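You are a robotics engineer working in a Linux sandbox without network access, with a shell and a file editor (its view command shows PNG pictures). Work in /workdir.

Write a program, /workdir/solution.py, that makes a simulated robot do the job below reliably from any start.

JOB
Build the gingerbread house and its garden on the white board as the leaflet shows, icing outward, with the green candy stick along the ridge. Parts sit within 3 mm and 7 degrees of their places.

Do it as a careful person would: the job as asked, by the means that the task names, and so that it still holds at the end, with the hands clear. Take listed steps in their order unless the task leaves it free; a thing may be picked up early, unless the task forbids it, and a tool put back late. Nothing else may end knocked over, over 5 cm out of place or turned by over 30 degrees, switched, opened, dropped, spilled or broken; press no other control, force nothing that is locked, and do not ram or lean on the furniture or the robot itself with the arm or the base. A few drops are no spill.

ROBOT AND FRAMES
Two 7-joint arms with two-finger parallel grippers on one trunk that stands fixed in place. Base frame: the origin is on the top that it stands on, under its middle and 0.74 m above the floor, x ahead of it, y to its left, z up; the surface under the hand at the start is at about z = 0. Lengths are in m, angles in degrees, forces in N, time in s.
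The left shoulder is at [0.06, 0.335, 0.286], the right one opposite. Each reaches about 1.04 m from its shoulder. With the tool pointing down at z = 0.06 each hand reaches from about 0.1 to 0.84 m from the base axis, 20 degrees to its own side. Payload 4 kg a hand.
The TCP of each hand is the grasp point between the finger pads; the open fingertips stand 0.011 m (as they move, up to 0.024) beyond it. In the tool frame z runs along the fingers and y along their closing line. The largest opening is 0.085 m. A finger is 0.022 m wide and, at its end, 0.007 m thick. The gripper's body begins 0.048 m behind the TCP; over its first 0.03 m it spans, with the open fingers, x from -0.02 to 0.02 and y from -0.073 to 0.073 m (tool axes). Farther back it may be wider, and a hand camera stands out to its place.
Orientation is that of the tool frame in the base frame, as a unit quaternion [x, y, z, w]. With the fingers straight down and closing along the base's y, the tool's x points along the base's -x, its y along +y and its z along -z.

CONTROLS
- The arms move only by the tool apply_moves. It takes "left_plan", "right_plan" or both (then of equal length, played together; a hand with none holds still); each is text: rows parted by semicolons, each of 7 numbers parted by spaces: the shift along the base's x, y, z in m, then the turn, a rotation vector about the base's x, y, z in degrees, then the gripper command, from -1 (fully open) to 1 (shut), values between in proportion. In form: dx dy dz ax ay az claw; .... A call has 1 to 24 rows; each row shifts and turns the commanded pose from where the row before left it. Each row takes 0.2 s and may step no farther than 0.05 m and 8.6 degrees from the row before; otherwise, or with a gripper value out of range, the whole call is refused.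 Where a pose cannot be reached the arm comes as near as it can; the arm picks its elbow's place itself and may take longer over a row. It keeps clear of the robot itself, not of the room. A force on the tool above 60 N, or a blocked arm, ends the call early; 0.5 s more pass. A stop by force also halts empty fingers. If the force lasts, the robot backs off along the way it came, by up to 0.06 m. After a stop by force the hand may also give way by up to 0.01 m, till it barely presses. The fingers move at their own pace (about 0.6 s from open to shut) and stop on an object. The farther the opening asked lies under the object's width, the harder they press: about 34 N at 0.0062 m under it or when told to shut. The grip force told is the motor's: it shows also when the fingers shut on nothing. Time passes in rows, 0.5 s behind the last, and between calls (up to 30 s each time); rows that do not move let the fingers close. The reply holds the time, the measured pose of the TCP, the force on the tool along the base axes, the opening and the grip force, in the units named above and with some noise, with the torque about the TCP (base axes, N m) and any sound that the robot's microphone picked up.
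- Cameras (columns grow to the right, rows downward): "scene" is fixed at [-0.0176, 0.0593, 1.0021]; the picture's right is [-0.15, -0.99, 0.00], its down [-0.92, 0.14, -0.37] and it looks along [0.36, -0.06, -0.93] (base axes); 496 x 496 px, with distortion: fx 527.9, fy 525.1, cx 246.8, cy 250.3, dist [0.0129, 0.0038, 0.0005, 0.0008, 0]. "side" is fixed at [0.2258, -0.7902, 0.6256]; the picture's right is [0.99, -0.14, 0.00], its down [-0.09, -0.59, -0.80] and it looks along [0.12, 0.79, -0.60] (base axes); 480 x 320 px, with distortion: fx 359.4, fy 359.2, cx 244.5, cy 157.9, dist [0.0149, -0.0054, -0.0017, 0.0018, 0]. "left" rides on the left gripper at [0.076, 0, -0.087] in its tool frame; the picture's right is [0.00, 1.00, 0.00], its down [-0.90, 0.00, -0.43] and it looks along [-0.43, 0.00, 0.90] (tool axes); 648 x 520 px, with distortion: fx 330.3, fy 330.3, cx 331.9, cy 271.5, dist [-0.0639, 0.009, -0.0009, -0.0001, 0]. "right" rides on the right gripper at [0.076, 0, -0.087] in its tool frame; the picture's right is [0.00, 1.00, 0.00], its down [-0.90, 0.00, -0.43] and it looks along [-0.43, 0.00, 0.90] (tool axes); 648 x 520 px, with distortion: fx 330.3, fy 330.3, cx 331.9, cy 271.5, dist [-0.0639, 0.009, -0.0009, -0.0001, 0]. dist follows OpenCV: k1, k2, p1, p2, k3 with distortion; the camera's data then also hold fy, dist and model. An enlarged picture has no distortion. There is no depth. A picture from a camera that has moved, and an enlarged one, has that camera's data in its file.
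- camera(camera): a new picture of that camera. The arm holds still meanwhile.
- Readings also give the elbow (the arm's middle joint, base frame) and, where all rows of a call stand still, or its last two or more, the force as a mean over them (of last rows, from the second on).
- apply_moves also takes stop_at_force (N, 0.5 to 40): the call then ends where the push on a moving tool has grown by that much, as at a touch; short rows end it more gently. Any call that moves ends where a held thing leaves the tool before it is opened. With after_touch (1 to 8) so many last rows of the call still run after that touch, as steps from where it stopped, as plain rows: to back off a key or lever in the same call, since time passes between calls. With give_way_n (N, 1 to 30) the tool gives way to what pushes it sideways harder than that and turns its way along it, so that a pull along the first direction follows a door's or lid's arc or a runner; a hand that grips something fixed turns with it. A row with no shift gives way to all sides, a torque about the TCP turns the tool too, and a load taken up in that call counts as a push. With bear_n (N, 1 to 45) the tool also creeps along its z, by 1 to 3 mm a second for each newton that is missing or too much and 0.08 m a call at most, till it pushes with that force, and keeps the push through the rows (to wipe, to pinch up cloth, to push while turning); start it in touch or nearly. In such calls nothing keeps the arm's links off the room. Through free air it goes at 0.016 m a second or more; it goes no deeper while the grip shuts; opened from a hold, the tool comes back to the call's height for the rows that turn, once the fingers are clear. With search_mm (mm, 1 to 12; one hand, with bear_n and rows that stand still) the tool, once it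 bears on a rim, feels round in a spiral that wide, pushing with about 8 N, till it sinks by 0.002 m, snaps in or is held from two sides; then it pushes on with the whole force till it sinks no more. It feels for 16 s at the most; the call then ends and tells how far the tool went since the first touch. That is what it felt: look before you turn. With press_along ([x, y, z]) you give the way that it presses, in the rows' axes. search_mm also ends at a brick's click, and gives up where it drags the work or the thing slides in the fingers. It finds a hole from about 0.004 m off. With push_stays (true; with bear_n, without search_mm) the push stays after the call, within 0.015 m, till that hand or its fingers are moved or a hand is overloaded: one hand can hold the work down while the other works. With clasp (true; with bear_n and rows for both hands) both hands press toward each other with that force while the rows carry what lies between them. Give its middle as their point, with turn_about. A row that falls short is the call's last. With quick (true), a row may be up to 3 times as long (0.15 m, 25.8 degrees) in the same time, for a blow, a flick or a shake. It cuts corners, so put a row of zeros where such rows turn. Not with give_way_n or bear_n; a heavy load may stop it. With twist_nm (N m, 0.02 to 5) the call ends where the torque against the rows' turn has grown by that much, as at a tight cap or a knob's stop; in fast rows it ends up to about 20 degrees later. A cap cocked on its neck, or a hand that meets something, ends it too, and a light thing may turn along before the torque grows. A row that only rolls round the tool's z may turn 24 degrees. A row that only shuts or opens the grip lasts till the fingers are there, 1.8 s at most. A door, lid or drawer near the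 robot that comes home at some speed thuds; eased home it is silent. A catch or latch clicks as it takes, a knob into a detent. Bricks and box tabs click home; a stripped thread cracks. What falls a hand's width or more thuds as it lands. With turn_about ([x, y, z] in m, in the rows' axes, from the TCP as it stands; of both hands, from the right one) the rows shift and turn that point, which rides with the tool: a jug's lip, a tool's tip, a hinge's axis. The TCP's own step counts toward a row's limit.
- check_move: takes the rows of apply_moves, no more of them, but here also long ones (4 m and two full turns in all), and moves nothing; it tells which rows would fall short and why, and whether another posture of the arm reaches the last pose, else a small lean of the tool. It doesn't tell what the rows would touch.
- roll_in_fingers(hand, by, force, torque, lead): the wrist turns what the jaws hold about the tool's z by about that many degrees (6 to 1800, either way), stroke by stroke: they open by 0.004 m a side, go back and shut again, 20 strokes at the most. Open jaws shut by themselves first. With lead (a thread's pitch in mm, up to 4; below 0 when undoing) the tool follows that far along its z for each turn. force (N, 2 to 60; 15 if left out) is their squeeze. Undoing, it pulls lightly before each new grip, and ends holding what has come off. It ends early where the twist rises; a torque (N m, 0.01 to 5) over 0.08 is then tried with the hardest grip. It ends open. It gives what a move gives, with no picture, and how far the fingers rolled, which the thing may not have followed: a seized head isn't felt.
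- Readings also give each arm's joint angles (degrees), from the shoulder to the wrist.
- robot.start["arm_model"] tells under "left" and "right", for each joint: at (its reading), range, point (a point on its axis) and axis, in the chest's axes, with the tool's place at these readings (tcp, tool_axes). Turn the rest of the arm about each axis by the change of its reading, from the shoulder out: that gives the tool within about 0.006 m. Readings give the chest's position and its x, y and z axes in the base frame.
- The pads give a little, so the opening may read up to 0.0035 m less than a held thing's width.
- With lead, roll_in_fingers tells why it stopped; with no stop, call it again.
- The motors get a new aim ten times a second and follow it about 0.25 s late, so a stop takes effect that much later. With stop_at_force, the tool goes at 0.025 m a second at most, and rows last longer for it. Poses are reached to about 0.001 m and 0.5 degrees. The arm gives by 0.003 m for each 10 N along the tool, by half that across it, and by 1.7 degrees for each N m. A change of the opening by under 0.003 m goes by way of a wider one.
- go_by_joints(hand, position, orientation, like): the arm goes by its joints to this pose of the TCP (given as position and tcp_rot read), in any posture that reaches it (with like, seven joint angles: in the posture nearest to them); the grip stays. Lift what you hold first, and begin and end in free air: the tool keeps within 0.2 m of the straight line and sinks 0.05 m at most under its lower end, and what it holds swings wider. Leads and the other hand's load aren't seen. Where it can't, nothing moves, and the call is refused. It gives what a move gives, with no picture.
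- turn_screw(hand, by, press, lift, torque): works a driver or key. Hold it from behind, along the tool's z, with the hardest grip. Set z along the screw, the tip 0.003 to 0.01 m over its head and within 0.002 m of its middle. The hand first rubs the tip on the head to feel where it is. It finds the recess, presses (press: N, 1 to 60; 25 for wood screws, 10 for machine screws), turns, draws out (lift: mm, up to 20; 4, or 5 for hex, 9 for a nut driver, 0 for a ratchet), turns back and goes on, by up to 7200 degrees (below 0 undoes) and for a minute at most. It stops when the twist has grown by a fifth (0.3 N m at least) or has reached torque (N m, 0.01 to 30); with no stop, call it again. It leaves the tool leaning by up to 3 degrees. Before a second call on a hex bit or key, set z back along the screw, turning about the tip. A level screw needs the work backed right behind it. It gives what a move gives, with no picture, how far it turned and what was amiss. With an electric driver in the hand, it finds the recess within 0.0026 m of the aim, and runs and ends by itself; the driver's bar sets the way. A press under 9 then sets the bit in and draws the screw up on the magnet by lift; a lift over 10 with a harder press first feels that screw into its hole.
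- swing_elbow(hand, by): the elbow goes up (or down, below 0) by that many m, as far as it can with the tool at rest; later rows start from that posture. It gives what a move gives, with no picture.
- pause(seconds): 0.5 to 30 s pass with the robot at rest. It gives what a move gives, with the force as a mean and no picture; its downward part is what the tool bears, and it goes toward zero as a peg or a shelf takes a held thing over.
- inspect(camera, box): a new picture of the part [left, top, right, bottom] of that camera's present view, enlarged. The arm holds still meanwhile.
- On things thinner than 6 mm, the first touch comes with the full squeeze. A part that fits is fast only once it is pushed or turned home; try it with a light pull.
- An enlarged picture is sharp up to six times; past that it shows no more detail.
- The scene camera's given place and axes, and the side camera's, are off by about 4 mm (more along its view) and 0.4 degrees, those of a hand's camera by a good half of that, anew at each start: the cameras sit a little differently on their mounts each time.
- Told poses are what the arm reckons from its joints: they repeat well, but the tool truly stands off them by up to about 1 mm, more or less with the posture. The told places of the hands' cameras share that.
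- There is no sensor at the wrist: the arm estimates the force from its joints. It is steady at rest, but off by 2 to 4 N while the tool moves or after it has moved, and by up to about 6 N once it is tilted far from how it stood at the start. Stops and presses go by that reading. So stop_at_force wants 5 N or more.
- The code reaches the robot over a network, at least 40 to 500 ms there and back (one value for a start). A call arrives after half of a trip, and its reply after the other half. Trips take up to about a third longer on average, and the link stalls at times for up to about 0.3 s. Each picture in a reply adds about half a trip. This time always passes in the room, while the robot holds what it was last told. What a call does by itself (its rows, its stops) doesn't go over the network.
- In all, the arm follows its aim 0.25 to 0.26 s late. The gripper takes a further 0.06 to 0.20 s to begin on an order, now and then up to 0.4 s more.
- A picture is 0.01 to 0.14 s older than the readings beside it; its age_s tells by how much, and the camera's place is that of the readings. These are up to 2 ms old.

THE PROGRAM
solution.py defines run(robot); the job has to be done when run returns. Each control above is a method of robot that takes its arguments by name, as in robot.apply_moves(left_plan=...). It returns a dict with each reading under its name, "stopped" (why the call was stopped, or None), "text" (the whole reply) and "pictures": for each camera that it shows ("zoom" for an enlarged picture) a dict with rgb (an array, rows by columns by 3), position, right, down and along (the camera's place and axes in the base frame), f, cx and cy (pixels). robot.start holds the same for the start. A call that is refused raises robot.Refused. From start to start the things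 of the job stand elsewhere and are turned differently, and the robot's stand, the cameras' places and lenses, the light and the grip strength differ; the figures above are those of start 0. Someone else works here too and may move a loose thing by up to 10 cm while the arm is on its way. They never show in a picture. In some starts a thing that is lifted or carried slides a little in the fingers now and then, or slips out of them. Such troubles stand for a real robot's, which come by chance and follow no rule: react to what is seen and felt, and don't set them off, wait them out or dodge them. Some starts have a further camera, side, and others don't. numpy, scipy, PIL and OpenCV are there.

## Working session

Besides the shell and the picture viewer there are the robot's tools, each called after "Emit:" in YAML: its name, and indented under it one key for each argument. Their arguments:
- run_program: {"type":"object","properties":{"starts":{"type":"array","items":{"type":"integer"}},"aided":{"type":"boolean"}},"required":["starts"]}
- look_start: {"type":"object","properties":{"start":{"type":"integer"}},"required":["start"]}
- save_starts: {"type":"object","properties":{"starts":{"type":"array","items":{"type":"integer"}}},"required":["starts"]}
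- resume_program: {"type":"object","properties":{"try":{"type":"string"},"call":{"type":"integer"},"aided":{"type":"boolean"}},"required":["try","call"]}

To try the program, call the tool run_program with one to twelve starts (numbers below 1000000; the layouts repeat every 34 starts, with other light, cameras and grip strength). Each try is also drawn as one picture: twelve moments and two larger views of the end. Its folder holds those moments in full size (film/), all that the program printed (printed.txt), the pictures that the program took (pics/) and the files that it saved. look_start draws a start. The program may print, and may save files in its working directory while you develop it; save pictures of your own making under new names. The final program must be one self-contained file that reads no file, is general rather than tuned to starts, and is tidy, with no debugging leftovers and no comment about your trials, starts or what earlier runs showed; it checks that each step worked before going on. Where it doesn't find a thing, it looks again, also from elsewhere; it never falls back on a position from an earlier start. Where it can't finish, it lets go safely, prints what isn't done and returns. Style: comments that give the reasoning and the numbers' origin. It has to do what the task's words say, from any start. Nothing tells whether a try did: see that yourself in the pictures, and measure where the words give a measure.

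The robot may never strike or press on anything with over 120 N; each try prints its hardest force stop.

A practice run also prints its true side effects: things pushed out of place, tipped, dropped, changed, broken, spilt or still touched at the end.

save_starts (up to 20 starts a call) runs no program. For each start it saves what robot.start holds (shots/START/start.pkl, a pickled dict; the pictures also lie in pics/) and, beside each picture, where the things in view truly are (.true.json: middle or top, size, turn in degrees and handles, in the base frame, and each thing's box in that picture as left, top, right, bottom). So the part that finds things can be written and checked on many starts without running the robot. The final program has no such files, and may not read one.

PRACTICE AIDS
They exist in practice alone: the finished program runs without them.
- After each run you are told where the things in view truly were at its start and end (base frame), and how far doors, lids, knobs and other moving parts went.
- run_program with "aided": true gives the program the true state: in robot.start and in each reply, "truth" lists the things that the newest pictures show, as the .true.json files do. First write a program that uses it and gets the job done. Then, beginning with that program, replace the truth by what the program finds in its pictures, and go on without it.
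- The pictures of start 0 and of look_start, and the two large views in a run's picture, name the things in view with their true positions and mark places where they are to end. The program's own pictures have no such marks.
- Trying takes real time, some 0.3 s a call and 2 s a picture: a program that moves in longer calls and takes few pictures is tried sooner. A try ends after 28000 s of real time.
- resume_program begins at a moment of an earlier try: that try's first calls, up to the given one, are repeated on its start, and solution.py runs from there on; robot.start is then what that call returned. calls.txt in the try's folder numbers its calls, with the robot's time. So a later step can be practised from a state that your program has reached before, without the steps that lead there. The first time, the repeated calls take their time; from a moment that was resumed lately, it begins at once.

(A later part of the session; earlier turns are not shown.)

```bash
cd /workdir && cat src/i_hands.py src/g_kit.py
```

```text
# ---------------------------------------------------------------- moving and looking

FINE = (2.5, 1.2, 0.7, 0.5)  # the rounds of a fit that starts within some 3 mm
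COARSE = (8, 3, 1.5, 0.8, 0.5)  # and of one that starts within 15 mm


class Hands:
    """The robot's controls, with the room's model kept up to date."""

    def __init__(self, robot):
        self.robot, self.room = robot, Room(robot.start)
        self.scene, self.scene_error = None, np.eye(4)

    def call(self, control, **arguments):
        try:
            reply = getattr(self.robot, control)(**arguments)
        except self.robot.Refused as refusal:
            raise NoWay(f"{control} was refused: {refusal}")
        for arm in self.room.arms:
            if arm.name + "_position" in reply:
                arm.read(reply)
        return reply

    def watch(self, arm, alarmed):
        """Makes sure after a move that the arm still has its load. A light grip can read as none, so the camera decides."""
        part, before = arm.load, arm.load.local
        if arm.grip > 15 and part.kind not in LYING and 2 < arm.width < 2 * PLATE:
            part.squash(1, (arm.width - 0.25) / (2 * PLATE))
            arm.held_width = arm.width
        gone = arm.width < arm.held_width - 2.5
        if not gone and arm.grip < min(1.2, arm.held_grip / 2) + 0.8 * alarmed:
            gone = self.refit([self.look(arm)], gripped(part, 3, 3), 0) < 0.6
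            part.local, arm.held_grip = before, 0.0
        if gone:
            part.lose()
            arm.load = None
            raise Failed("it slipped out of the fingers")

    @staticmethod
    def plan(arm, poses):
        rows = [np.r_[step(a, b) * (0.001, 0.001, 0.001, 1, 1, 1), arm.claw] for a, b in zip(poses, poses[1:])]
        return {arm.name + "_plan": ";".join(" ".join(f"{value:.5f}" for value in row) for row in rows)}

    def play(self, arm, poses, **options):
        """Goes through the poses, a row each; tells why it stopped, if it did."""
        while len(poses) > 1:
            stopped = self.call("apply_moves", **self.plan(arm, poses[:25]), **options)["stopped"]
            alarmed = "left the tool" in (stopped or "")
            if arm.load:
                self.watch(arm, alarmed)
            if stopped and not alarmed:
                return stopped
            nearest = 1 + np.argmin([sum(apart(arm.T, T)) for T in poses[1:25]])
            poses = [arm.T] + poses[nearest:] if alarmed else poses[24:]
        return None

    def slide(self, arm, *targets, pace=20.0, **options):
        """Goes in straight lines, pace mm a row. Steps count from the measured pose, so errors don't add up."""
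        poses = [arm.T]
        for target in targets:
            start, (distance, angle) = poses[-1], apart(poses[-1], target)
            count = int(max(distance / pace, angle / 5)) + 1
            poses += [moved(start, step(start, target) * (k + 1) / count) for k in range(count)]
        return self.play(arm, poses, **options)

    def fingers(self, arm, opening):
        arm.claw = 1 - 2 * opening / 85
        self.play(arm, [arm.T, arm.T])

    def grip(self, arm, part, grasp):
        """Closes on the part, and tells whether it is there.

        The fingers press harder the further they are sent under its width: 1.6 mm give about 2 N, and 6 mm about
        15 N. Gingerbread gets the least that holds it. Now and then the fingers meet it with the full squeeze all the
        same, and dent it down to the opening that was asked; so they go no deeper, and no more often, than needed.
        Sent under 6 mm they always come that way, so a plate is asked for no less than 6.2 mm.
        """
        opening, axis = arm.width, np.abs(grasp.T[:3, 1]).argmax()
        width = grasp.width * part.scale[axis]
        gentle = part.kind not in LYING and width > 6.4
        asked = max(min(grasp.width - 1.6, width - 1), 6.2) if gentle else max(width - 6, 0)
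        for attempt in range(6 if asked == 6.2 else 4):
            if attempt:
                asked = max(min(asked - 0.3, arm.width - 1), 6.2)
                self.fingers(arm, opening)
            self.fingers(arm, asked)
            print(" grip", round(width, 1), round(asked, 1), round(arm.width, 1), arm.grip)  #D
            if asked == 6.2 and (arm.grip > 15 or arm.width < 6.1 and arm.grip < 2.2):
                self.fingers(arm, 0)  # the plate is flattened, and would fall out of that opening
            elif arm.width > width + 1 or gentle and arm.grip > 5.5:
                self.call("pause", seconds=2)  # now and then the fingers are late, or overshoot and come back
                print(" paused", round(arm.width, 1), arm.grip)  #D
            if arm.grip > (2.2 if asked == 6.2 else 1.1) or not gentle:
                break
        if not (max(width - 5, 2) < arm.width < width + 2 and arm.grip > 1.1):
            return False
        if gentle and asked > 6.2:
            part.squash(axis, arm.width / grasp.width)
        return True

    def back_off(self, arm):
        """Draws the open fingers straight back, slowly while they are beside the part."""
        self.slide(arm, arm.T @ shift(z=-10), arm.T @ shift(z=-BACK), pace=12)

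    def reaches(self, arm, poses):
        """Asks the robot whether it can follow these poses from where it is."""
        chosen = [poses[k] for k in np.unique(np.linspace(0, len(poses) - 1, 25).round().astype(int))]
        try:
            return not self.call("check_move", **self.plan(arm, chosen)).get(f"{arm.name} hand would fall short")
        except NoWay:
            return False

    def by_joints(self, arm, goal):
        """In pieces of at most 50 degrees, so that the tool stays near the way that was found free."""
        for q in np.linspace(arm.q, goal, int(np.abs(goal - arm.q).max() / 50) + 2)[1:]:
            T = arm.chain.forward(q)[0][0]
            reply = self.call("go_by_joints", hand=arm.name, position=(T[:3, 3] / 1000).tolist(),
                              orientation=Rotation.from_matrix(T[:3, :3]).as_quat().tolist(), like=q.tolist())
            if arm.load:
                self.watch(arm, bool(reply["stopped"]))
            if reply["stopped"]:
                raise Failed(f"the {arm.name} arm was stopped: {reply['stopped']}")

    def travel(self, arm, goal, opening=None):
        """Takes the arm to a posture on a free way. The other one is parked first, unless it holds something."""
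        other = self.room.other(arm)
        if goal is not arm.parked and not other.load:
            self.park(other)
        if opening and opening < arm.width - 2:
            self.fingers(arm, opening)
        way = self.room.route(arm, arm.q, goal, arm.width, arm.load, self.room.furniture() + other.boxes(other.q))
        arm.trail += list(way[:-1])

        # Rows are much faster than go_by_joints. Each leg starts and ends slowly, so no corner is cut.
        postures = [arm.q]
        for a, b in zip(way, way[1:]):
            tools = arm.chain.forward(np.linspace(a, b, 21))[0]
            distance, angle = 20 * np.max([apart(*pair) for pair in zip(tools, tools[1:])], 0)
            count = int(1.3 * max(distance / 48, angle / 8.2)) + 2
            part = np.arange(1, count + 1) / count
            postures += list(a + (part - 0.28 * np.sin(2 * np.pi * part) / (2 * np.pi))[:, None] * (b - a))
        poses = list(arm.chain.forward(np.array(postures))[0])
        if self.reaches(arm, poses):
            stopped = self.play(arm, poses)
            if stopped:
                raise Failed(f"the {arm.name} arm was stopped: {stopped}")
        else:
            for q in way[1:]:
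                self.by_joints(arm, q)
        if not near(arm.T, poses[-1], 8, 3):
            raise FellShort(f"the {arm.name} arm fell short")
        if opening and opening > arm.width + 1:
            self.fingers(arm, opening)

    def park(self, arm):
        if not arm.is_parked():
            self.travel(arm, arm.parked)

    def look(self, source, box=None):
        """A picture from an arm's camera or from a named one; enlarged, if a box is given."""
        name = source if isinstance(source, str) else source.name
        reply = self.call("camera", camera=name) if box is None else self.call("inspect", camera=name, box=box)
        view = View(reply["pictures"][name if box is None else "zoom"], source)
        if view.arm:
            source.follow(view.T)
            view.T, view.tool, view.width = view.T @ source.mount_error, source.T, source.width
        elif name == "scene":
            view.T = self.scene_error @ view.T
            self.scene = self.scene if box else view
        return view

    def closer(self, view, centre, radius):
        """An enlarged picture of a ball of this radius, by the camera that took the plain view."""
        seen = apply(inv(view.T), centre)
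        half = np.minimum(view.f * radius / seen[2] * view.size / view.size[1], view.size / 2)
        middle = np.clip(view.pixels(seen), half, view.size - half)
        return self.look(view.source, [int(value) for value in np.r_[middle - half, middle + half]])

    def visit(self, arms, points, distance, tilts=(0, 15, 30), **wishes):
        """A picture of the points from the camera of one of these arms."""
        options = [(cost, arm, q) for arm in arms
                   for cost, q in self.room.viewpoints(arm, points, distance, tilts, **wishes)[:3]]
        for _, arm, q in sorted(options, key=lambda option: option[0]):
            try:
                self.travel(arm, q)
                return self.look(arm)
            except (NoWay, FellShort) as trouble:
                print(trouble)
        raise NoWay("no arm finds a place to look from")

    def fit(self, views, loose, widths, shaky=(), sigma=(), bare=False):
        """Fits things to the views and leaves them where they fit best.

        loose lists a thing, a frame on its base, and how far it may shift along and turn about that
        frame's axes (sigmas). The shaky views share an error of their pose, of about sigma; that is fitted
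        too, by the finger pads in them. What stands on a thing counts with it, unless that is fitted bare.
        """
        things, known = [thing for thing, _, _ in loose], self.room.known()
        tracked = things + [t for t in known if t.base in things and t not in things and not bare]
        rest = [t for t in known if t not in tracked]
        before = [thing.local for thing in things]
        grippers = [[(shape(v.width), v.tool) for shape in (finger_pads, finger_bodies)] if v.arm else [] for v in views]
        for view, bodies in zip(views, grippers):
            bodies += [(gripper_shape(arm.width), arm.T) for arm in self.room.arms if arm.load and arm is not view.arm]

        def scene(x, k):
            for i, (thing, frame, _) in enumerate(loose):
                thing.local = frame @ small(x[6 * i:6 * i + 6]) @ inv(frame) @ before[i]
            seen = inv(views[k].T @ small(x[-6:]) if views[k] in shaky else views[k].T)
            bodies = [(t.shape, t.T) for t in tracked] + grippers[k] + [(t.shape, t.T) for t in rest]
            return [(shape, seen @ T) for shape, T in bodies] + [(self.room.backdrop, seen)]

        sigmas = np.maximum(np.concatenate([s for _, _, s in loose] + [sigma]), 1e-3)
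        fit = Fit(views, scene, len(tracked) + bool(shaky), sigmas, widths)
        scene(fit.x, 0)
        fit.of = {thing: fit.support(k) for k, thing in enumerate(tracked)}
        for view in shaky:
            view.T = view.T @ small(fit.x[-6:])
        return fit

    def refit(self, views, loose, least, widths=FINE, **options):
        """Fits one thing and tells how well the pictures support it. Under least, it is left as it was."""
        thing, before = loose[0], loose[0].local
        share, length = self.fit(views, [loose], widths, **options).of[thing]
        support = share * min(length / 25, 1)  # a few stray millimetres of edge prove nothing
        print("  refit", thing.kind, round(share, 2), round(length), step(before, thing.local).round(1))  #D
        if support < least:
            thing.local = before
        return support
# ---------------------------------------------------------------- where the parts go, and how they can be held

ROUND = ("stick", "lollipop")  # their turn about their own axis means nothing
# How the candy lies on a level surface; the lollipop rests on its head and the end of its stick.
LYING = {"stick": [shift(65, 0, 5.5) @ turn(y=-90)], "lollipop": [shift(40, 0, 2.5) @ turn(y=-81)],
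         "cane": [shift(50, 0, 4) @ turn(y=-90) @ turn(z=roll) for roll in (90, -90)]}
FLAT = [shift(z=PLATE) @ turn(x=angle) for angle in (90, -90)]  # and a plate


class Seat:
    """A place for a part on a base (None: the table): its poses there (more than one if it is symmetric),
    for how many mm it is guided on its way in, and that way. releases tell how far off its place it may
    be let go, to settle by its own weight; the first is the best."""

    def __init__(self, name, kind, poses, depth, way=(0, 0, -1), releases=(np.eye(4),), base="board"):
        self.name, self.kind, self.poses, self.depth = name, kind, poses, depth
        self.way, self.releases, self.base = vec(*way), releases, base
        self.hole = kind in LYING and depth > 10


def spun(T, count):
    return [T @ turn(z=360 * k / count) for k in range(count)]


HOUSE = shift(-25, 25)  # the middle of the house on the board
HOLE_DEPTH = 15
HOVER = 22  # a part is lined up this far before the point where its seat begins to guide it
HALF_IN = (np.eye(4), shift(z=5))  # a plate that is half way in its slot drops home by itself


def roof_seat(name, yaw):
    # The lugs are centred 54 mm down the slope, and the holes 36.7 mm over the roof's lower edge.
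    slope = HOUSE @ turn(z=yaw) @ SLOPE
    lying = pose(vec((0, 0, -1), (1, 0, 0), (0, -1, 0)), (54 + 36.7, 0, PLATE))
    # Once the other roof is on, the lower finger has to stay above that one. The roof is then let go resting on
    # the gables' eaves, 79.2 mm down the slope, with its upper edge raised and the lugs half way in its holes.
    raised = slope @ shift(79.2 - 0.6) @ turn(y=12.5) @ shift(-79.2) @ inv(slope)
    return Seat(name, "roof", [slope @ lying], 10, -slope[:3, 2], (np.eye(4), raised))


# The stick lies in the groove between the roofs' upper edges, where there is no room for the fingers.
RIDGE = [HOUSE @ flat(0, 0, yaw, 111.5) @ turn(y=-90) @ shift(z=-65) for yaw in (90, -90)]

# The leaflet's steps in their order, in the board's frame; the front of the house looks along -y.
STEPS = [
    [Seat("left wall", "wall", [flat(-65, 25, -90)], 10), Seat("right wall", "wall", [flat(15, 25, 90)], 10)],
    [Seat("window gable", "window gable", [flat(-25, 70, 180)], 59),
     Seat("door gable", "door gable", [flat(-25, -20, 0)], 59)],
    [Seat("door", "door", [flat(-25, -30, 0)], 10, releases=HALF_IN)],
    [Seat("tabbed tree half", "tabbed tree", spun(shift(85, 35), 2), 10)],
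    [Seat("pointed tree half", "pointed tree", spun(flat(85, 35, 90), 2), 62)],
    [roof_seat("left roof", 180), roof_seat("right roof", 0)],
    [Seat("candy stick", "stick", RIDGE, 2, releases=[shift(z=4.5)])],
    [Seat("left fence", "fence", spun(shift(-79, -82), 2), 10),
     Seat("right fence", "fence", spun(shift(29, -82), 2), 10)],
    [Seat("left cane", "cane", [flat(-55, -58, 180, -HOLE_DEPTH)], HOLE_DEPTH),
     Seat("right cane", "cane", [flat(5, -58, 0, -HOLE_DEPTH)], HOLE_DEPTH),
     Seat("lollipop", "lollipop", spun(shift(95, -60, -HOLE_DEPTH), 12), HOLE_DEPTH)],
]


def rack_seat(rack, kind, T):
    return Seat(f"its place in the {rack}", kind, [T], 18 if kind in LYING else 11, base=rack)


def openings_for(kind):
    """The slots and holes in which a part of this kind can stand."""
    corners, seats = SHAPES[kind].corners, []
    bottom = corners[:, 2].min()
    foot = np.abs(corners[corners[:, 2] < bottom + 5, 0]).max()
    for base in SLOTS:
        if kind in LYING:
            depth = HOLE_DEPTH if base == "board" else 18
            seats += [Seat(f"a hole of the {base}", kind, spun(shift(x, y, -depth), 8), depth, base=base)
                      for x, y, radius in HOLES[base] if 0 < radius - foot < 1]
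        else:
            seats += [Seat(f"a slot of the {base}", kind, spun(flat(x, y, yaw, 0 if bottom < -5 else -11), 2), 11,
                           releases=HALF_IN, base=base) for x, y, yaw, half in SLOTS[base] if half > foot]
    return seats


class Grasp:
    """The tool's pose in a part's frame, the part's width there, and how much less it is liked than the best."""

    def __init__(self, T, width, cost):
        self.T, self.width, self.cost = T, width, cost

    def opening(self, picking):
        return min(self.width + (6 if not picking else 20 if self.width > 31 else 11), 85)


def grasps(middle, closing, angle, width, cost, beyond=10):
    """Fingers closing along the part's x or y, leaning by angle from its z, with their tips this far
    beyond middle. The camera can be on either side."""
    lean = turn(y=angle) if closing == "y" else turn(x=angle) @ turn(z=90)
    T = shift(*middle) @ lean @ DOWN @ shift(z=beyond - finger_tip(width))
    return [Grasp(T @ turn(z=yaw), width, cost) for yaw in (0, 180)]


def fan(middle, closing, angles, width, cost=0.0, beyond=10):
    """Upright is best: the arm reaches that most easily, and the pads then square the part's weight."""
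    return [g for a in angles for g in grasps(middle, closing, a, width, cost + abs(a) / 50, beyond)]


def fallen(z, width, angles=(45, 60, 90), gaps=(1, 2.2), half=PLATE, T=np.eye(4), cost=1.5):
    """Grasps across a part that lies flat and is twice half thick. The fingers end gaps over the ground, at
    this z of the part."""
    found = []
    for angle, side, gap in itertools.product(angles, (1, -1), gaps):
        c, s = np.cos(np.radians(angle)), np.sin(np.radians(angle))
        found += grasps((0, 0, z - 14 * c), "x", angle * side, width, cost + gap, (half - gap - 8.5 * abs(c)) / s)
    return [Grasp(T @ g.T, width, g.cost) for g in found]


def kit_grasps():
    leans, thick = (0, 15, -15, 30, -30, 45, -45, 60, -60), 2 * PLATE
    gables = fan((0, 0, 85), "y", leans, thick)
    for side in (1, -1):
        gables += fan((15 * side, 0, 72), "y", (30 * side, 45 * side, 60 * side), thick, 0.2)
    # No finger fits between the door and its gable, so the door goes in held by its two side edges.
    doors = fan((0, 0, 33), "y", leans, thick) + fan((0, 0, 22), "x", (0, -15, -30, -45), 32, 0.5, 4)
    for angle, z in ((15, 7), (17, 7), (22, 8), (30, 10)):
        # The pads' nearest corners end 2.2 mm before the gable, which hides the door from a camera on its side.
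        before, over = grasps((0, 4.5 - 11 * np.cos(np.radians(angle)), z), "x", angle, 32, angle / 50, 0)
        over.cost += 2
        doors += [before, over]
    # The fingers must not reach the roofs beside the stick: their lowest corner is 5 mm under its axis, or less
    # to take it off the ridge again.
    sticks = []
    for angle, depth in [(a, 5) for a in (35, 45, 55, 70, 90)] + [(45, 3.1), (45, 2.6), (70, 2.2), (70, 1.7), (90, 1.2)]:
        c, s = np.cos(np.radians(angle)), np.sin(np.radians(angle))
        under, over = grasps((0, 0, 78), "y", angle, 11, abs(angle - 50) / 40 + 1.5 * (5 - depth), (depth - 11 * c) / s)
        under.cost += 2 * (angle < 60)  # the camera then looks along the ridge, and can't tell how far along it is
        sticks += [under, over]
    # A lollipop's thin stick gets the full squeeze, which can crack it, so the head is taken where there is room.
    # With the pads 4 mm off the head's middle, one finger can come down right beside the stick.
    # The fingers stay 1.5 mm over the table that it lies on.
    lollipops = []
    for angle, (twist, off) in itertools.product((30, 45, 60, 75, 90, 105, 120, 135),
                                                 ((0, 0), (35, 0), (-35, 0), (52, 4), (-52, 4))):
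        over, under = (Grasp(shift(z=67) @ turn(x=twist) @ g.T, 26, 1.5 + abs(twist) / 70 + off / 4)
                       for g in grasps(apply(turn(y=angle), vec(-off, 0, 0)), "y", angle, 26, 0, 5))
        over.cost += 0.7 * (twist != 0 or angle < 60)  # the head or a finger then hides the stick from the camera
        lollipops += [over, under]
    for angle, z, beyond in ((45, 31, 1), (52, 35, 2), (60, 38, 3), (68, 40, 4.5), (80, 41, 6), (120, 35, 6), (150, 20, 6)):
        lollipops += grasps((0, 0, z), "y", angle, 5, 12 + abs(angle - 60) / 30, beyond)
    # The roof leaves no room for a finger behind a cane, so it goes in held across its hook. The roof ends 15 mm
    # from its middle. The farther the pads reach past that middle, the more it can turn before it falls out.
    canes = fan((10, 0, 70), "y", leans, 8) + fan((0, 0, 33), "y", (-60, -80), 8, 0, 3)
    for side in (1, -1):
        for (angle, beyond), reach in itertools.product(((8, 8), (15, 9), (22, 9), (30, 8), (45, 6)), (8.5, 6)):
            middle = apply(shift(11, 0, 63.5) @ turn(x=angle * side), vec(0, (reach - 11) * side, 0))
            across = grasps(middle, "x", angle * side, 30.4, 0.3 + angle / 50 + (8.5 - reach) / 5, beyond)
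            # Taken askew, it can be got out again when its hook has come to point at the roof.
            canes += across + [Grasp(shift(11) @ turn(z=twist) @ shift(-11) @ g.T, 29.8, g.cost + 4)
                               for g in across for twist in (11, -11) if 10 <= angle <= 30 and reach == 6]
        # A cane that lies is taken by its shaft, with 1.2 mm between the fingers and the table.
        for angle, beyond in ((45, -4.8), (60, -1.7), (90, 2.8)):
            canes += grasps((0, 0, 24), "x", angle * side, 8, 4, beyond)
    return {
        # Off its middle, a wall leaves room for the knuckles beside the peak of the gable behind it.
        # One that has fallen is spanned from its tab to its top, and then passed to the other hand.
        "wall": ([g for x in (0, 26, -26) for g in fan((x, 0, 49), "y", leans, thick, abs(x) / 80)]
                 + [g for x in (10, -10) for g in fallen(0, 69, [90], T=shift(x, 0, 24.5) @ turn(y=90))]),
        "door gable": gables, "window gable": gables, "door": doors + fallen(18, 32),
        "roof": fan((0, 0, 76), "y", leans + (24, -24), thick),
        "stick": sticks, "lollipop": lollipops,
        # Off its middle, a fence leaves room for the fingers' links beside the roof.
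        "fence": ([g for x, z in ((0, 22), (14, 26), (-14, 26)) for g in fan((x, 0, z), "y", leans, thick, abs(x) / 40)]
                  + fan((0, 0, 22), "x", (0, 20, -20, 35, -35), 56, 1.8, 8) + fallen(13, 56)),
        "tabbed tree": fan((0, 0, 48), "y", leans, thick) + fallen(25, 49.4),
        # The fingers come down onto the other half, which is 62 mm high.
        "pointed tree": (fan((0, 0, 64), "y", (0,), thick, 0, 0) + fan((0, 0, 65.5), "y", (15, -15), thick, 0.2, 0)
                         + fan((0, 0, 67.5), "y", (30, -30), thick, 0.4, 0) + fallen(25, 49.4)),
        "cane": canes,
    }


def rescue_grasps():
    """Further grasps, from all sides, for a part that has fallen among other things."""
    angles = (25, 45, 65, 90, 115, 135, 155)
    return {"cane": [g for z in (5, 15, 25, 35, 45) for g in fallen(z, 8, angles, [1.2], 4, cost=4)],
            "stick": [g for z in (6, 25, 45, 65, 85, 105, 124) for g in fallen(z, 11, angles, [1.2], 5.5, turn(z=90), 4)],
            "door": [g for z in (6, 26) for g in fallen(z, 32, angles, [1], cost=4)] + fallen(0, 56, [90], T=shift(z=18) @ turn(y=90), cost=4),
            "fence": fallen(13, 56, (25, 115, 135, 155), [1], cost=4) + fallen(0, 44, angles, [1], T=shift(z=12) @ turn(y=90), cost=4),
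            "tabbed tree": fallen(0, 72, [90], T=shift(z=26) @ turn(y=90), cost=4) + fallen(25, 49.4, (115, 135), cost=4),
            "wall": [g for x in (10, -10) for g in fallen(0, 69, (55, 125), T=shift(x, 0, 24.5) @ turn(y=90), cost=4)],
            "door gable": [g for x in (34.5, -34.5) for g in fallen(15, 43, [90], T=shift(x), cost=4)]}


GRASPS, RESCUES = kit_grasps(), rescue_grasps()
```

```bash
cd /workdir && cat src/h_plan.py
```

```text
# ---------------------------------------------------------------- planning

HANDS_APART = 12
BACK = 60  # the fingers come in, and leave, straight along their own axis over this distance


class Arm:
    """What is known of one arm: its model, its last readings and what it holds."""

    def __init__(self, name, start):
        chest = pose(np.array(start["chest axes"]).T, 1000 * np.array(start["chest position"]))
        self.name, self.chain, self.load = name, Chain(start["arm_model"][name], chest), None
        self.mount_error, self.bias, self.pictures = np.eye(4), np.zeros(3), 0
        self.claw, self.held_width, self.held_grip = -1.0, 0.0, 0.0
        self.read(start)
        self.trail = [self.q]  # the postures by which it came; they lead back out of a tight corner
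        x, y, z = self.chain.shoulder
        self.column = [span((x, y, 0), (x, y, z), 50), span((x, y, z), (x, y, z), 68)]
        # Parked, the hand hangs on the far side of its shoulder, above everything on the table.
        out = flat(x, y, 100 * np.sign(y)) @ shift(280, 0, 450)
        postures, _ = self.chain.postures(np.array([out @ turn(z=a) @ DOWN for a in range(0, 360, 10)]), (0,))
        self.parked = postures[np.abs(postures[:, [0, 2, 4, 6]]).sum(1).argmin()]

    def read(self, reply):
        def value(key):
            return np.array(reply[f"{self.name}_{key}"], float)
        self.T = pose(Rotation.from_quat(value("tcp_rot")).as_matrix(), 1000 * value("position") + self.bias)
        self.q, self.width, self.force = value("joint angles"), 1000 * float(value("gripper_width")), value("ft_force")
        self.grip = float(value("grasp_force"))

    def follow(self, camera):
        """The told TCP and the told camera can disagree by 2 mm. All is measured by the camera, so that counts."""
        tool, self.pictures = camera @ inv(HAND_CAMERA), self.pictures + 1
        self.bias += (tool - self.T)[:3, 3] / min(self.pictures, 4)
        self.T = tool

    def is_parked(self):
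        return near(self.T, self.chain.forward(self.parked)[0][0], 20, 10)

    def resting(self):
        """Its posture while the other arm works. The robot picks the elbow's place itself, so that is read if it can be."""
        return self.q if self.is_parked() else self.parked

    def body(self, q, width, load=None):
        """The solids of the gripper, its load and the two long links, and their poses in each posture."""
        T, points, axes = self.chain.forward(q)
        hand = gripper_boxes(width) + (load.boxes(load.local) if load else [])
        links = [span((0, -20, -self.chain.upper + 170), (0, 20, 0), 60), span((0, -12, 0), (0, 12, self.chain.fore), 55)]
        solids = Solids(hand + links)
        elbows = np.tile(np.eye(4), (len(T), 2, 1, 1))
        along = unit(np.diff(points[:, [1, 3, 5]], axis=1))
        hinge = np.broadcast_to(axes[:, 3:4], along.shape)
        elbows[..., :3, :] = np.stack([np.cross(hinge, along), hinge, along, np.broadcast_to(points[:, 3:4], along.shape)], 3)
        return solids, np.concatenate([T[:, None] @ solids.T[:-2], elbows @ solids.T[-2:]], 1)

    def boxes(self, q, margin=20):
        """The arm as the other one has to see it; the robot itself keeps some 20 mm between the two."""
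        solids, frames = self.body(q, self.width, self.load)
        return list(zip(frames[0], solids.half, solids.radius + margin))

    def spheres(self):
        """Balls along the arm, to tell where it hides the table from a camera."""
        points = self.chain.forward(self.q)[1][0]
        joints = [points[1] * (1, 1, 0), points[1], points[3], points[5], apply(self.T, vec(0, 0, -40))]
        return [(centre, 62) for a, b in zip(joints, joints[1:]) for centre in np.linspace(a, b, 14)]

    def gaps(self, q, fixed, width, load=None):
        solids, frames = self.body(q, width, load)
        return solids.gaps(frames, fixed)

    def easiest(self, tools, count):
        """Up to count postures for each of the tool poses, with the number of the pose that each reaches."""
        q, index = self.chain.postures(tools)
        order = np.lexsort((self.strain(q), index))
        order = order[np.arange(len(order)) - np.searchsorted(index[order], index[order]) < count]
        q, fine = self.chain.refine(q[order], tools[index[order]])
        fine &= self.chain.slack(q) > 5
        return q[fine], index[order][fine]

    def strain(self, q):
        """A cost for postures near a joint's limit, with the wrist straight or behind the post, or the elbow low."""
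        _, points, _ = self.chain.forward(q)
        hinge = unit(np.cross(points[:, 3] - points[:, 1], points[:, 5] - points[:, 1]))
        twisted = (np.abs(q[:, [0, 2, 4]]).max(1) - 110).clip(0) / 30 + (60 - points[:, 5, 0]).clip(0) / 100
        return ((20 - self.chain.slack(q)).clip(0) ** 2 / 100 + (25 - np.abs(q[:, 5])).clip(0) / 12
                + hinge[:, 2] ** 2 + twisted)


def travel(a, b):
    """A cost for going from posture a to posture b."""
    return (np.abs(a - b) * (1, 1, 1, 1, 1, 1, 0.5)).max(-1) / 250


class Stop:
    """One arm at one pose T of a part, with its postures before and after. There it takes the part,
    offers it to the other arm, or leaves it at a seat: in the pose place on the seat's base, by this release."""

    def __init__(self, task, arm, grasp, T, cost, before, after, seat=None):
        self.task, self.arm, self.grasp, self.T, self.seat = task, arm, grasp, T, seat
        self.place = self.release = None
        self.cost, self.before, self.after = cost, before, after


def joined(picks, plans):
    """Puts each pick before the best of the plans that begin with the same arm and grasp.

    A plan is a cost and a list of stops. The result is sorted, the cheapest first.
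    """
    groups, found = {}, []
    for cost, stops in plans:
        groups.setdefault((stops[0].arm, stops[0].grasp), []).append((cost, stops[0].before, stops))
    groups = {key: [np.array(column) for column in list(zip(*group))[:2]] + [group] for key, group in groups.items()}
    for pick in picks:
        if (pick.arm, pick.grasp) in groups:
            costs, befores, group = groups[pick.arm, pick.grasp]
            costs = costs + travel(pick.after, befores) + pick.cost + pick.grasp.cost + travel(pick.arm.q, pick.before)
            found.append((costs.min(), [pick] + group[costs.argmin()][2]))
    return sorted(found, key=lambda plan: plan[0])


class Room:
    """The two arms, the things on the table and the parts of the kit."""

    def __init__(self, start):
        self.arms = [Arm(name, start) for name in HANDS]
        self.things, self.parts = {}, []
        # What the hands' cameras see of the robot behind the things.
        self.backdrop = Shape().tube([(-15, 0), (-110, 680)], 25, "room").block((-70, -27, 0), (73, 27, 105), "room")
        for arm in self.arms:
            self.backdrop.tube([(0, 0), (0, 330)], 48, "room", shift(*arm.chain.shoulder[:2]))
        self.backdrop.finish()
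        # Until the things on the table are found, they could be anywhere; the leaflet is the highest.
        self.unknown = [span((-200, -900, 0), (1100, 900, 270))]
        self.setbacks = []  # tool poses at which an arm has failed; they are liked less from then on
        self.dead_ends = []  # stops to which no free way was found, while one plan is being looked for

    def other(self, arm):
        return self.arms[arm is self.arms[0]]

    def on(self, base):
        return [part for part in self.parts if part.base is base]

    def bases(self):
        return [thing for thing in self.things.values() if thing.kind != "leaflet"]

    def known(self):
        return list(self.things.values()) + [part for part in self.parts if not part.lost]

    def furniture(self, *without):
        things = [t for t in self.known() if t not in without and t.base not in self.arms]
        robot = POST + self.arms[0].column + self.arms[1].column
        return [TABLE] + robot + self.unknown + [box for thing in things for box in thing.boxes()]

    def frame(self, seat):
        return self.things[seat.base].T if seat.base else np.eye(4)

    def way_out(self, seat):
        """The straight step that frees a part from this seat, or from wherever it lies."""
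        return -(seat.depth + HOVER) * self.frame(seat)[:3, :3] @ seat.way if seat else vec(0, 0, HOVER + 5)

    def stops(self, task, part, poses, choices, seat):
        """All ways to take a part from these poses, or to leave it there, with one of these grasps."""
        fixed, found = Solids(self.furniture(part)), []
        outs = [shift(*d) for d in np.linspace(0, self.way_out(seat), 4)]
        backs = [shift(z=-d) for d in (0, 6, 15, 30, BACK)]
        pairs = list(itertools.product(choices, poses))
        tools = np.array([T @ grasp.T for grasp, T in pairs])
        gaps = np.empty(len(pairs))
        for width in {grasp.width for grasp in choices}:
            these = np.flatnonzero([grasp.width == width for grasp, _ in pairs])
            opening = pairs[these[0]][0].opening(task == "take")
            # The open fingers end where the shut ones will, and come back as they shut.
            sweeps = ((width, outs @ tools[these, None]), (opening, tools[these, None] @ backs))
            each = [(Solids(gripper_boxes(w)), T.reshape(-1, 1, 4, 4)) for w, T in sweeps]
            gaps[these] = np.hstack([s.gaps(T @ s.T, fixed, 7.0).reshape(len(these), -1) for s, T in each]).min(1)
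        free = np.flatnonzero(gaps > 0.5)
        for arm in self.arms if len(free) else ():
            q, index = arm.easiest(tools[free], 3)
            index = free[index]
            (out, fine_out), (back, fine_back) = (arm.chain.refine(q, T, 5) for T in
                                                  (outs[-1] @ tools[index], tools[index] @ backs[-1]))
            ends = (back, q, out)
            costs = np.max([arm.strain(e) for e in ends], 0) + (4 - gaps[index]).clip(0) ** 2 / 12 + (7 - gaps[index]) / 8
            fine = fine_out & fine_back & (np.min([arm.chain.slack(e) for e in ends], 0) > 5) & (costs < 5)
            # The gripper was tried above; here it is the links' turn, and the other arm's.
            others = Solids(self.other(arm).boxes(self.other(arm).resting()))
            for e in ends:
                if fine.any():
                    solids, frames = arm.body(e[fine], 20)
                    links = Solids(list(zip(solids.T, solids.half, solids.radius))[-2:])
                    fine[fine] = np.minimum(links.gaps(frames[:, -2:], fixed), solids.gaps(frames, others)) > 0
            for T in (T for who, T in self.setbacks if who is arm):
                costs += 2 * (np.abs((tools[index] - T)[:, :3] * (100, 100, 100, 1)).max((1, 2)) < 15)
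            before, after = (back, out) if task == "take" else (out, back)
            found += [Stop(task, arm, *pairs[index[k]], costs[k], before[k], after[k], seat) for k in np.flatnonzero(fine)]
        return [stop for stop in found if self.promising(stop)]

    def promising(self, stop):
        """Whether the stop differs from all dead ends: by its arm, its place, or by 30 degrees in a joint."""
        return not any(stop.arm is end.arm and near(stop.T, end.T, 30, 180) and np.abs(stop.before - end.before).max() < 30
                       for end in self.dead_ends)

    def picks(self, part, T, choices, seat):
        poses = [T]
        if part.kind in ROUND:
            poses = spun(T, 12) if abs(T[2, 2]) > 0.7 else [level(T) @ turn(z=roll) for roll in (0, 20, -20)]
        return self.stops("take", part, poses, choices, seat)

    def placings(self, part, seat, poses, choices):
        """Plans that consist of leaving the held part at the seat."""
        found = []
        for k, release in enumerate(seat.releases):
            over = self.frame(seat) @ release
            for stop in self.stops("leave", part, [over @ T for T in poses], choices, seat):
                stop.release, stop.place = release, inv(over) @ stop.T
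                found.append((stop.cost + 1.5 * k, [stop]))
        return found

    def free_spots(self, part):
        """A spot of the table before each arm that is well clear of everything."""
        spots = np.array([shift(x, y, 0) for x, y, _ in grid(range(150, 520, 40), range(-520, 521, 40), [0])])
        room = Solids([span((0, 0, 0), (0, 0, 100))]).gaps(spots @ shift(z=50), Solids(self.furniture(part)[1:]), 150.0)
        return [spots[np.argmax(room - np.linalg.norm(spots[:, :2, 3] - (300, y), axis=1) / 4)] for y in (200, -200)]

    def spare_seats(self, part):
        """Where a part can wait to be taken anew: in a free opening or, if it is candy or has fallen, on the table."""
        seats = openings_for(part.kind)
        for spot in self.free_spots(part) if part.kind in LYING or part.astray else ():
            poses = [T @ lying for T in spun(spot, 8) for lying in LYING.get(part.kind, FLAT)]
            seats.append(Seat("the table", part.kind, poses, 0, releases=[shift(z=2)], base=None))
        own = Solids(part.boxes(np.eye(4)))
        for seat in seats:
            others = Solids(self.furniture(part, self.things.get(seat.base))[1:])
            seat.poses = [T for T in seat.poses if own.gaps(self.frame(seat) @ T @ own.T, others)[0] > 8]
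        return [seat for seat in seats if seat.poses]

    def openings_near(self, part, centre):
        """The seats, with their poses, in which the part would stand near this point."""
        seats = [seat for seats in STEPS for seat in seats if seat.kind == part.kind] + openings_for(part.kind)
        return [(seat, T) for seat in seats for T in seat.poses[:1 if part.kind in ROUND and seat.hole else None]
                if np.linalg.norm(apply(self.frame(seat) @ T, part.shape.middle) - centre) < 40]

    def regrasps(self, part, plans, choices):
        """Plans that leave the held part at a spare seat, from where one of the given plans takes it on."""
        found, needed = [], list({stops[0].grasp: None for _, stops in plans})
        for seat in self.spare_seats(part) if plans else ():
            for T in seat.poses[:1] if part.kind in ROUND and seat.base else seat.poses:
                for rest, stops in joined(self.picks(part, self.frame(seat) @ T, needed, seat), plans)[:1]:
                    poses = seat.poses if part.kind in ROUND and seat.base else [T]
                    rest += 3 if seat.base == "board" else 1 if seat.base or part.kind in LYING else 4
                    found += [(cost + rest, first + stops) for cost, first in self.placings(part, seat, poses, choices)]
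        return found

    def handovers(self, part, giver, grasp, plans):
        """Plans in which the other hand takes the part out of this one, in free air before the robot."""
        taker, found = self.other(giver), []
        plans = [plan for plan in plans if plan[1][0].arm is taker]
        best = {}
        for cost, stops in plans:
            best[stops[0].grasp] = min(best.get(stops[0].grasp, np.inf), cost + stops[0].grasp.cost)
        giving = Solids([(grasp.T @ T, half, radius) for T, half, radius in gripper_boxes(grasp.opening(False))])
        fixed = Solids(self.furniture(part))
        for second in sorted(best, key=best.get):
            taking = Solids(gripper_boxes(second.opening(True)))
            ways = np.array([second.T @ shift(z=-d) for d in (0, 20, BACK)])
            if taking.gaps(ways[:, None] @ taking.T, giving).min() < HANDS_APART:
                continue
            # Each wrist is on its own arm's side; the pair can still turn about the line between the two.
            across = unit(second.T[:3, 2] - grasp.T[:3, 2]) * np.sign(giver.chain.shoulder[1])
            ahead = unit(np.cross(across, vec(0.3, 0.5, 0.8)))
            pair = inv(pose(np.c_[ahead, across, np.cross(ahead, across)], part.shape.middle))
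            poses = np.array([flat(x, 0, yaw, 320) @ turn(y=pitch) @ pair
                              for x, yaw, pitch in grid((300, 400), (0, 30, -30), range(0, 360, 30))])
            (gives, i), (takes, j) = giver.easiest(poses @ grasp.T, 1), taker.easiest(poses @ second.T, 1)
            both, i, j = np.intersect1d(i, j, return_indices=True)
            gives, takes, poses = gives[i], takes[j], poses[both]
            backs, fine = taker.chain.refine(takes, poses @ ways[-1], 5)
            costs = giver.strain(gives) + np.maximum(taker.strain(takes), taker.strain(backs)) + 1
            for k in np.argsort(costs)[:6]:
                solids, frames = giver.body(gives[k], grasp.width)
                obstacles = Solids(self.furniture(part) + list(zip(frames[0], solids.half, solids.radius)))
                if (fine[k] and solids.gaps(frames, fixed)[0] > 25
                        and taker.gaps(np.array([takes[k], backs[k]]), obstacles, second.width).min() > HANDS_APART):
                    offer = Stop("offer", giver, grasp, poses[k], 0, gives[k], gives[k])
                    take = Stop("take", taker, second, poses[k], costs[k], backs[k], takes[k])
                    found += [(cost, [offer] + stops) for cost, stops in joined([take], plans)]
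                    break
            if len(found) == 3:
                break
        return found

    def plans(self, part, seat):
        """Ever longer plans that bring the part to the seat, as lists with the cheapest first."""
        choices = GRASPS[part.kind]
        if part.base in self.arms:
            arm, held = part.base, Grasp(inv(part.local), part.base.held_width, 0)
            starts, first = [Stop("hold", arm, held, part.T, 0, arm.q, arm.q)], [held]
        else:
            starts = self.picks(part, part.T, choices + RESCUES.get(part.kind, []) * part.astray, part.seat)
            first = list({stop.grasp: None for stop in starts})
        if not starts:
            return
        yield joined(starts, self.placings(part, seat, seat.poses, first))
        ends = self.placings(part, seat, seat.poses, choices)
        yield joined(starts, self.regrasps(part, ends, first))
        ends += self.regrasps(part, ends, choices)
        best = {(s.arm, s.grasp): None for s in sorted(starts, key=lambda s: s.cost + s.grasp.cost)}
        handovers = filter(None, (self.handovers(part, arm, grasp, ends) for arm, grasp in best))
        yield joined(starts, sum(itertools.islice(handovers, 6), []))
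        yield joined(starts, self.regrasps(part, ends, first))

    def passable(self, part, stops):
        """Whether there are free ways from each stop to the next. If not, the stop that is to blame is noted."""
        def free(start, stop, boxes):
            try:
                if stop.task == "take":
                    self.route(stop.arm, start, stop.before, stop.grasp.opening(True), None, boxes + part.boxes(stop.T))
                elif stop.task != "hold":
                    self.route(stop.arm, start, stop.before, stop.grasp.width, Thing(part.kind, inv(stop.grasp.T)), boxes)
                return True
            except Failed:
                return False

        for last, stop in zip([None] + stops, stops):
            arm, other = stop.arm, self.other(stop.arm)
            boxes = self.furniture(part) + other.boxes(last.after if last and last.task == "offer" else other.resting())
            goes_on = last and last.arm is arm
            if not free(last.after if goes_on else arm.parked if last else arm.q, stop, boxes):
                self.dead_ends.append(last if goes_on and free(arm.parked, stop, boxes) else stop)
                return False
        return True

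    def choose(self, parts, seat):
        """The best plan for filling the seat with one of these parts: its cost, the part and the stops.

        A longer plan is only looked for while the shorter ones are awkward. Plans that ran into a dead end
        may have displaced others, so the search is then made once more without those.
        """
        self.dead_ends = []
        for _ in range(2):
            options, searches = [], [(part, self.plans(part, seat)) for part in parts]
            for limit in (4, 7, 10, np.inf):
                options += [(cost, part, stops) for part, search in searches for cost, stops in next(search, [])]
                options.sort(key=lambda option: option[0])
                while options and options[0][0] < limit and len(self.dead_ends) < 40:
                    cost, part, stops = options.pop(0)
                    if all(map(self.promising, stops)) and self.passable(part, stops):
                        return cost, part, stops
            if not self.dead_ends:
                break
        raise NoWay("no arm can take it to its place")

    def order(self, seats):
        """The seats of one step, each with the parts to choose from.

        Of two like parts, the first one can be in the way of the second, so all four ways are tried.
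        """
        pairs = [(seat, [part for part in self.parts if part.kind == seat.kind]) for seat in seats]
        if len(pairs[0][1]) != 2 or any(part.done or part.lost for part in pairs[0][1]) or len(seats) < 2:
            return pairs
        options = []
        for two_seats, parts in itertools.product(*(itertools.permutations(two) for two in (seats[:2], pairs[0][1]))):
            before = parts[0].local, parts[0].base
            try:
                cost = self.choose(parts[:1], two_seats[0])[0]
                parts[0].local, parts[0].base = two_seats[0].poses[0], self.things["board"]
                options.append((cost + self.choose(parts[1:], two_seats[1])[0], two_seats, parts))
            except Failed:
                pass
            parts[0].local, parts[0].base = before
        if options:
            _, two_seats, parts = min(options, key=lambda option: option[0])
            pairs[:2] = (two_seats[0], parts[:1]), (two_seats[1], parts)
        return pairs

    def route(self, arm, start, goal, width, load, boxes):
        """Postures to pass, in straight lines of the joints, on a way from start to goal between the boxes."""
        fixed, ends = Solids(boxes), np.array([start, goal])
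        tools = arm.chain.forward(ends)[0]

        def gaps(q):
            solids, frames = arm.body(q, width, load)
            return solids.distances(frames, fixed)

        # 20 mm of room on the way; less close to an end that has less itself. Under 4 mm, that only goes for
        # the very boxes which are so near to it.
        end_gaps = gaps(ends)
        end_gaps = np.minimum(end_gaps, np.maximum(end_gaps.min(1, keepdims=True), 4))

        def free(a, b):
            q = np.linspace(a, b, int(np.abs(a - b).max() / 1.5) + 3)
            distances = np.linalg.norm(arm.chain.forward(q)[0][:, None, :3, 3] - tools[:, :3, 3], axis=2)
            return (gaps(q) >= np.minimum((end_gaps - 1 + 0.1 * distances[..., None]).min(1), 20)).all()

        lifts = [shift(z=z) @ shift(*(-back * T[:3, 2])) @ T for T in tools
                 for z, back in ((50, 0), (110, 0), (180, 0), (0, 60), (80, 60))]
        q, good = arm.chain.refine(np.repeat(ends, 5, 0), np.array(lifts), 8)
        nodes, random = np.vstack([ends, q[good & (arm.chain.slack(q) > 3)]]), np.random.default_rng(0)
        blocked, passed = set(), set()
        for spread in (0, 20, 40, 60, 90):
            if spread:
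                more = ends[0] + random.random((60, 1)) * (ends[1] - ends[0]) + random.normal(0, spread, (60, 7)) * 0.6
                more = more[(arm.chain.slack(more) > 5) & (arm.chain.forward(more)[0][:, 2, 3] < 550)]
                nodes = np.vstack([nodes, more[arm.gaps(more, fixed, width, load) > 20]]) if len(more) else nodes
            if spread == 40:
                nodes = np.vstack([nodes, arm.parked, arm.trail[-15:]])
            lengths = np.abs(nodes[:, None] - nodes).max(2) + np.linalg.norm(nodes[:, None] - nodes, axis=2) + 10
            for edge in blocked:
                lengths[edge] = lengths[edge[::-1]] = 0
            for _ in range(150):
                before = dijkstra(lengths, indices=1, return_predecessors=True)[1]
                if before[0] < 0:
                    break
                path = [0]
                while path[-1] != 1:
                    path.append(before[path[-1]])
                for edge in zip(path, path[1:]):
                    if edge not in passed and not free(*nodes[list(edge)]):
                        blocked.add(edge)
                        lengths[edge] = lengths[edge[::-1]] = 0
                        break
                    passed.add(edge)
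                else:
                    return nodes[path]
        raise NoWay(f"no free way for the {arm.name} arm")

    def viewpoints(self, arm, points, distance, tilts, liking=None, without=()):
        """Postures from which the hand's camera sees the points past its fingers, with their costs, the best first.

        liking rates the directions of sight from 0 to 1.
        """
        target, other = points.mean(0), self.other(arm)
        back = shift(*-(HAND_CAMERA[:3, 3] + distance * unit(vec(-0.25, 0, 1))))
        tools = np.array([flat(*target[:2], yaw, target[2]) @ turn(y=tilt) @ DOWN @ back
                          for yaw in range(0, 360, 20) for tilt in tilts])
        eyes, posture = (tools @ HAND_CAMERA)[:, :3, 3], other.q if other.load else other.resting()
        # The lines of sight end a little short, so that a thing doesn't hide its own points.
        starts, ends = np.repeat(eyes, len(points), 0), np.tile(points, (len(eyes), 1))
        solids = Solids(self.furniture(*without) + other.boxes(posture, 0))
        hidden = solids.crossed(starts, ends + (300 if self.unknown else 12) * unit(starts - ends))
        merits = (1 - hidden.reshape(len(eyes), -1).mean(1)) * (liking(unit(target - eyes)) if liking else 1)
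        q, index = arm.easiest(tools, 2)
        if not len(q):
            return []
        fine = arm.gaps(q, Solids(self.furniture() + other.boxes(posture)), 60, arm.load) > 25
        costs = arm.strain(q) + travel(arm.q, q) + 6 * (1 - merits[index])
        return [(costs[k], q[k]) for k in np.argsort(costs) if fine[k]]

    def showings(self, arm, camera):
        """Postures in which a fixed camera sees the arm's load and the back of one finger, the best first."""
        eye, tools, other = camera.T[:3, 3], [], self.other(arm)
        for point in grid((250, 350, 450), range(-200, 301, 100), (330, 420)):
            x, y, z = unit(eye - point)
            yaw, rise = np.degrees((np.arctan2(y, x), np.arcsin(z)))
            tools += [flat(*point[:2], yaw + swing - 90, point[2]) @ turn(x=rise - 28) @ turn(y=lean) @ DOWN @ turn(z=flip)
                      for swing, lean, flip in grid((0, 25, -25), (0, 25, -25), (0, 180))]
        points = np.vstack([apply(arm.load.local, arm.load.shape.corners[::9]), (0, 0, finger_tip(arm.width))])
        tools = np.array([T for T in tools if camera.inside(camera.project(apply(T, points)), 20).all()])
        q, index = arm.easiest(tools, 1)
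        fine = arm.gaps(q, Solids(self.furniture() + other.boxes(other.resting())), arm.width, arm.load) > 25
        q, index = q[fine], index[fine]
        solids, frames = arm.body(q, arm.width)
        costs, things = arm.strain(q) + travel(arm.q, q), Solids(self.furniture()[1:])
        for k, T in enumerate(tools[index]):
            # Nothing should hide the load, and the plain table should be behind it.
            body, shown = Solids([box for box in zip(frames[k], solids.half, solids.radius) if box[2] > 1]), apply(T, points)
            costs[k] += 8 * body.crossed(np.tile(eye, (len(points), 1)), shown).mean()
            costs[k] += 3 * things.crossed(shown, camera.on_level(camera.project(shown), 0)).mean()
        return q[np.argsort(costs)]


def level(T):
    """The same lying round part, rolled about its axis so that its x points upward."""
    y = unit(np.cross(T[:3, 2], (0, 0, 1)))
    return pose(np.c_[np.cross(y, T[:3, 2]), y, T[:3, 2]], T[:3, 3])
```

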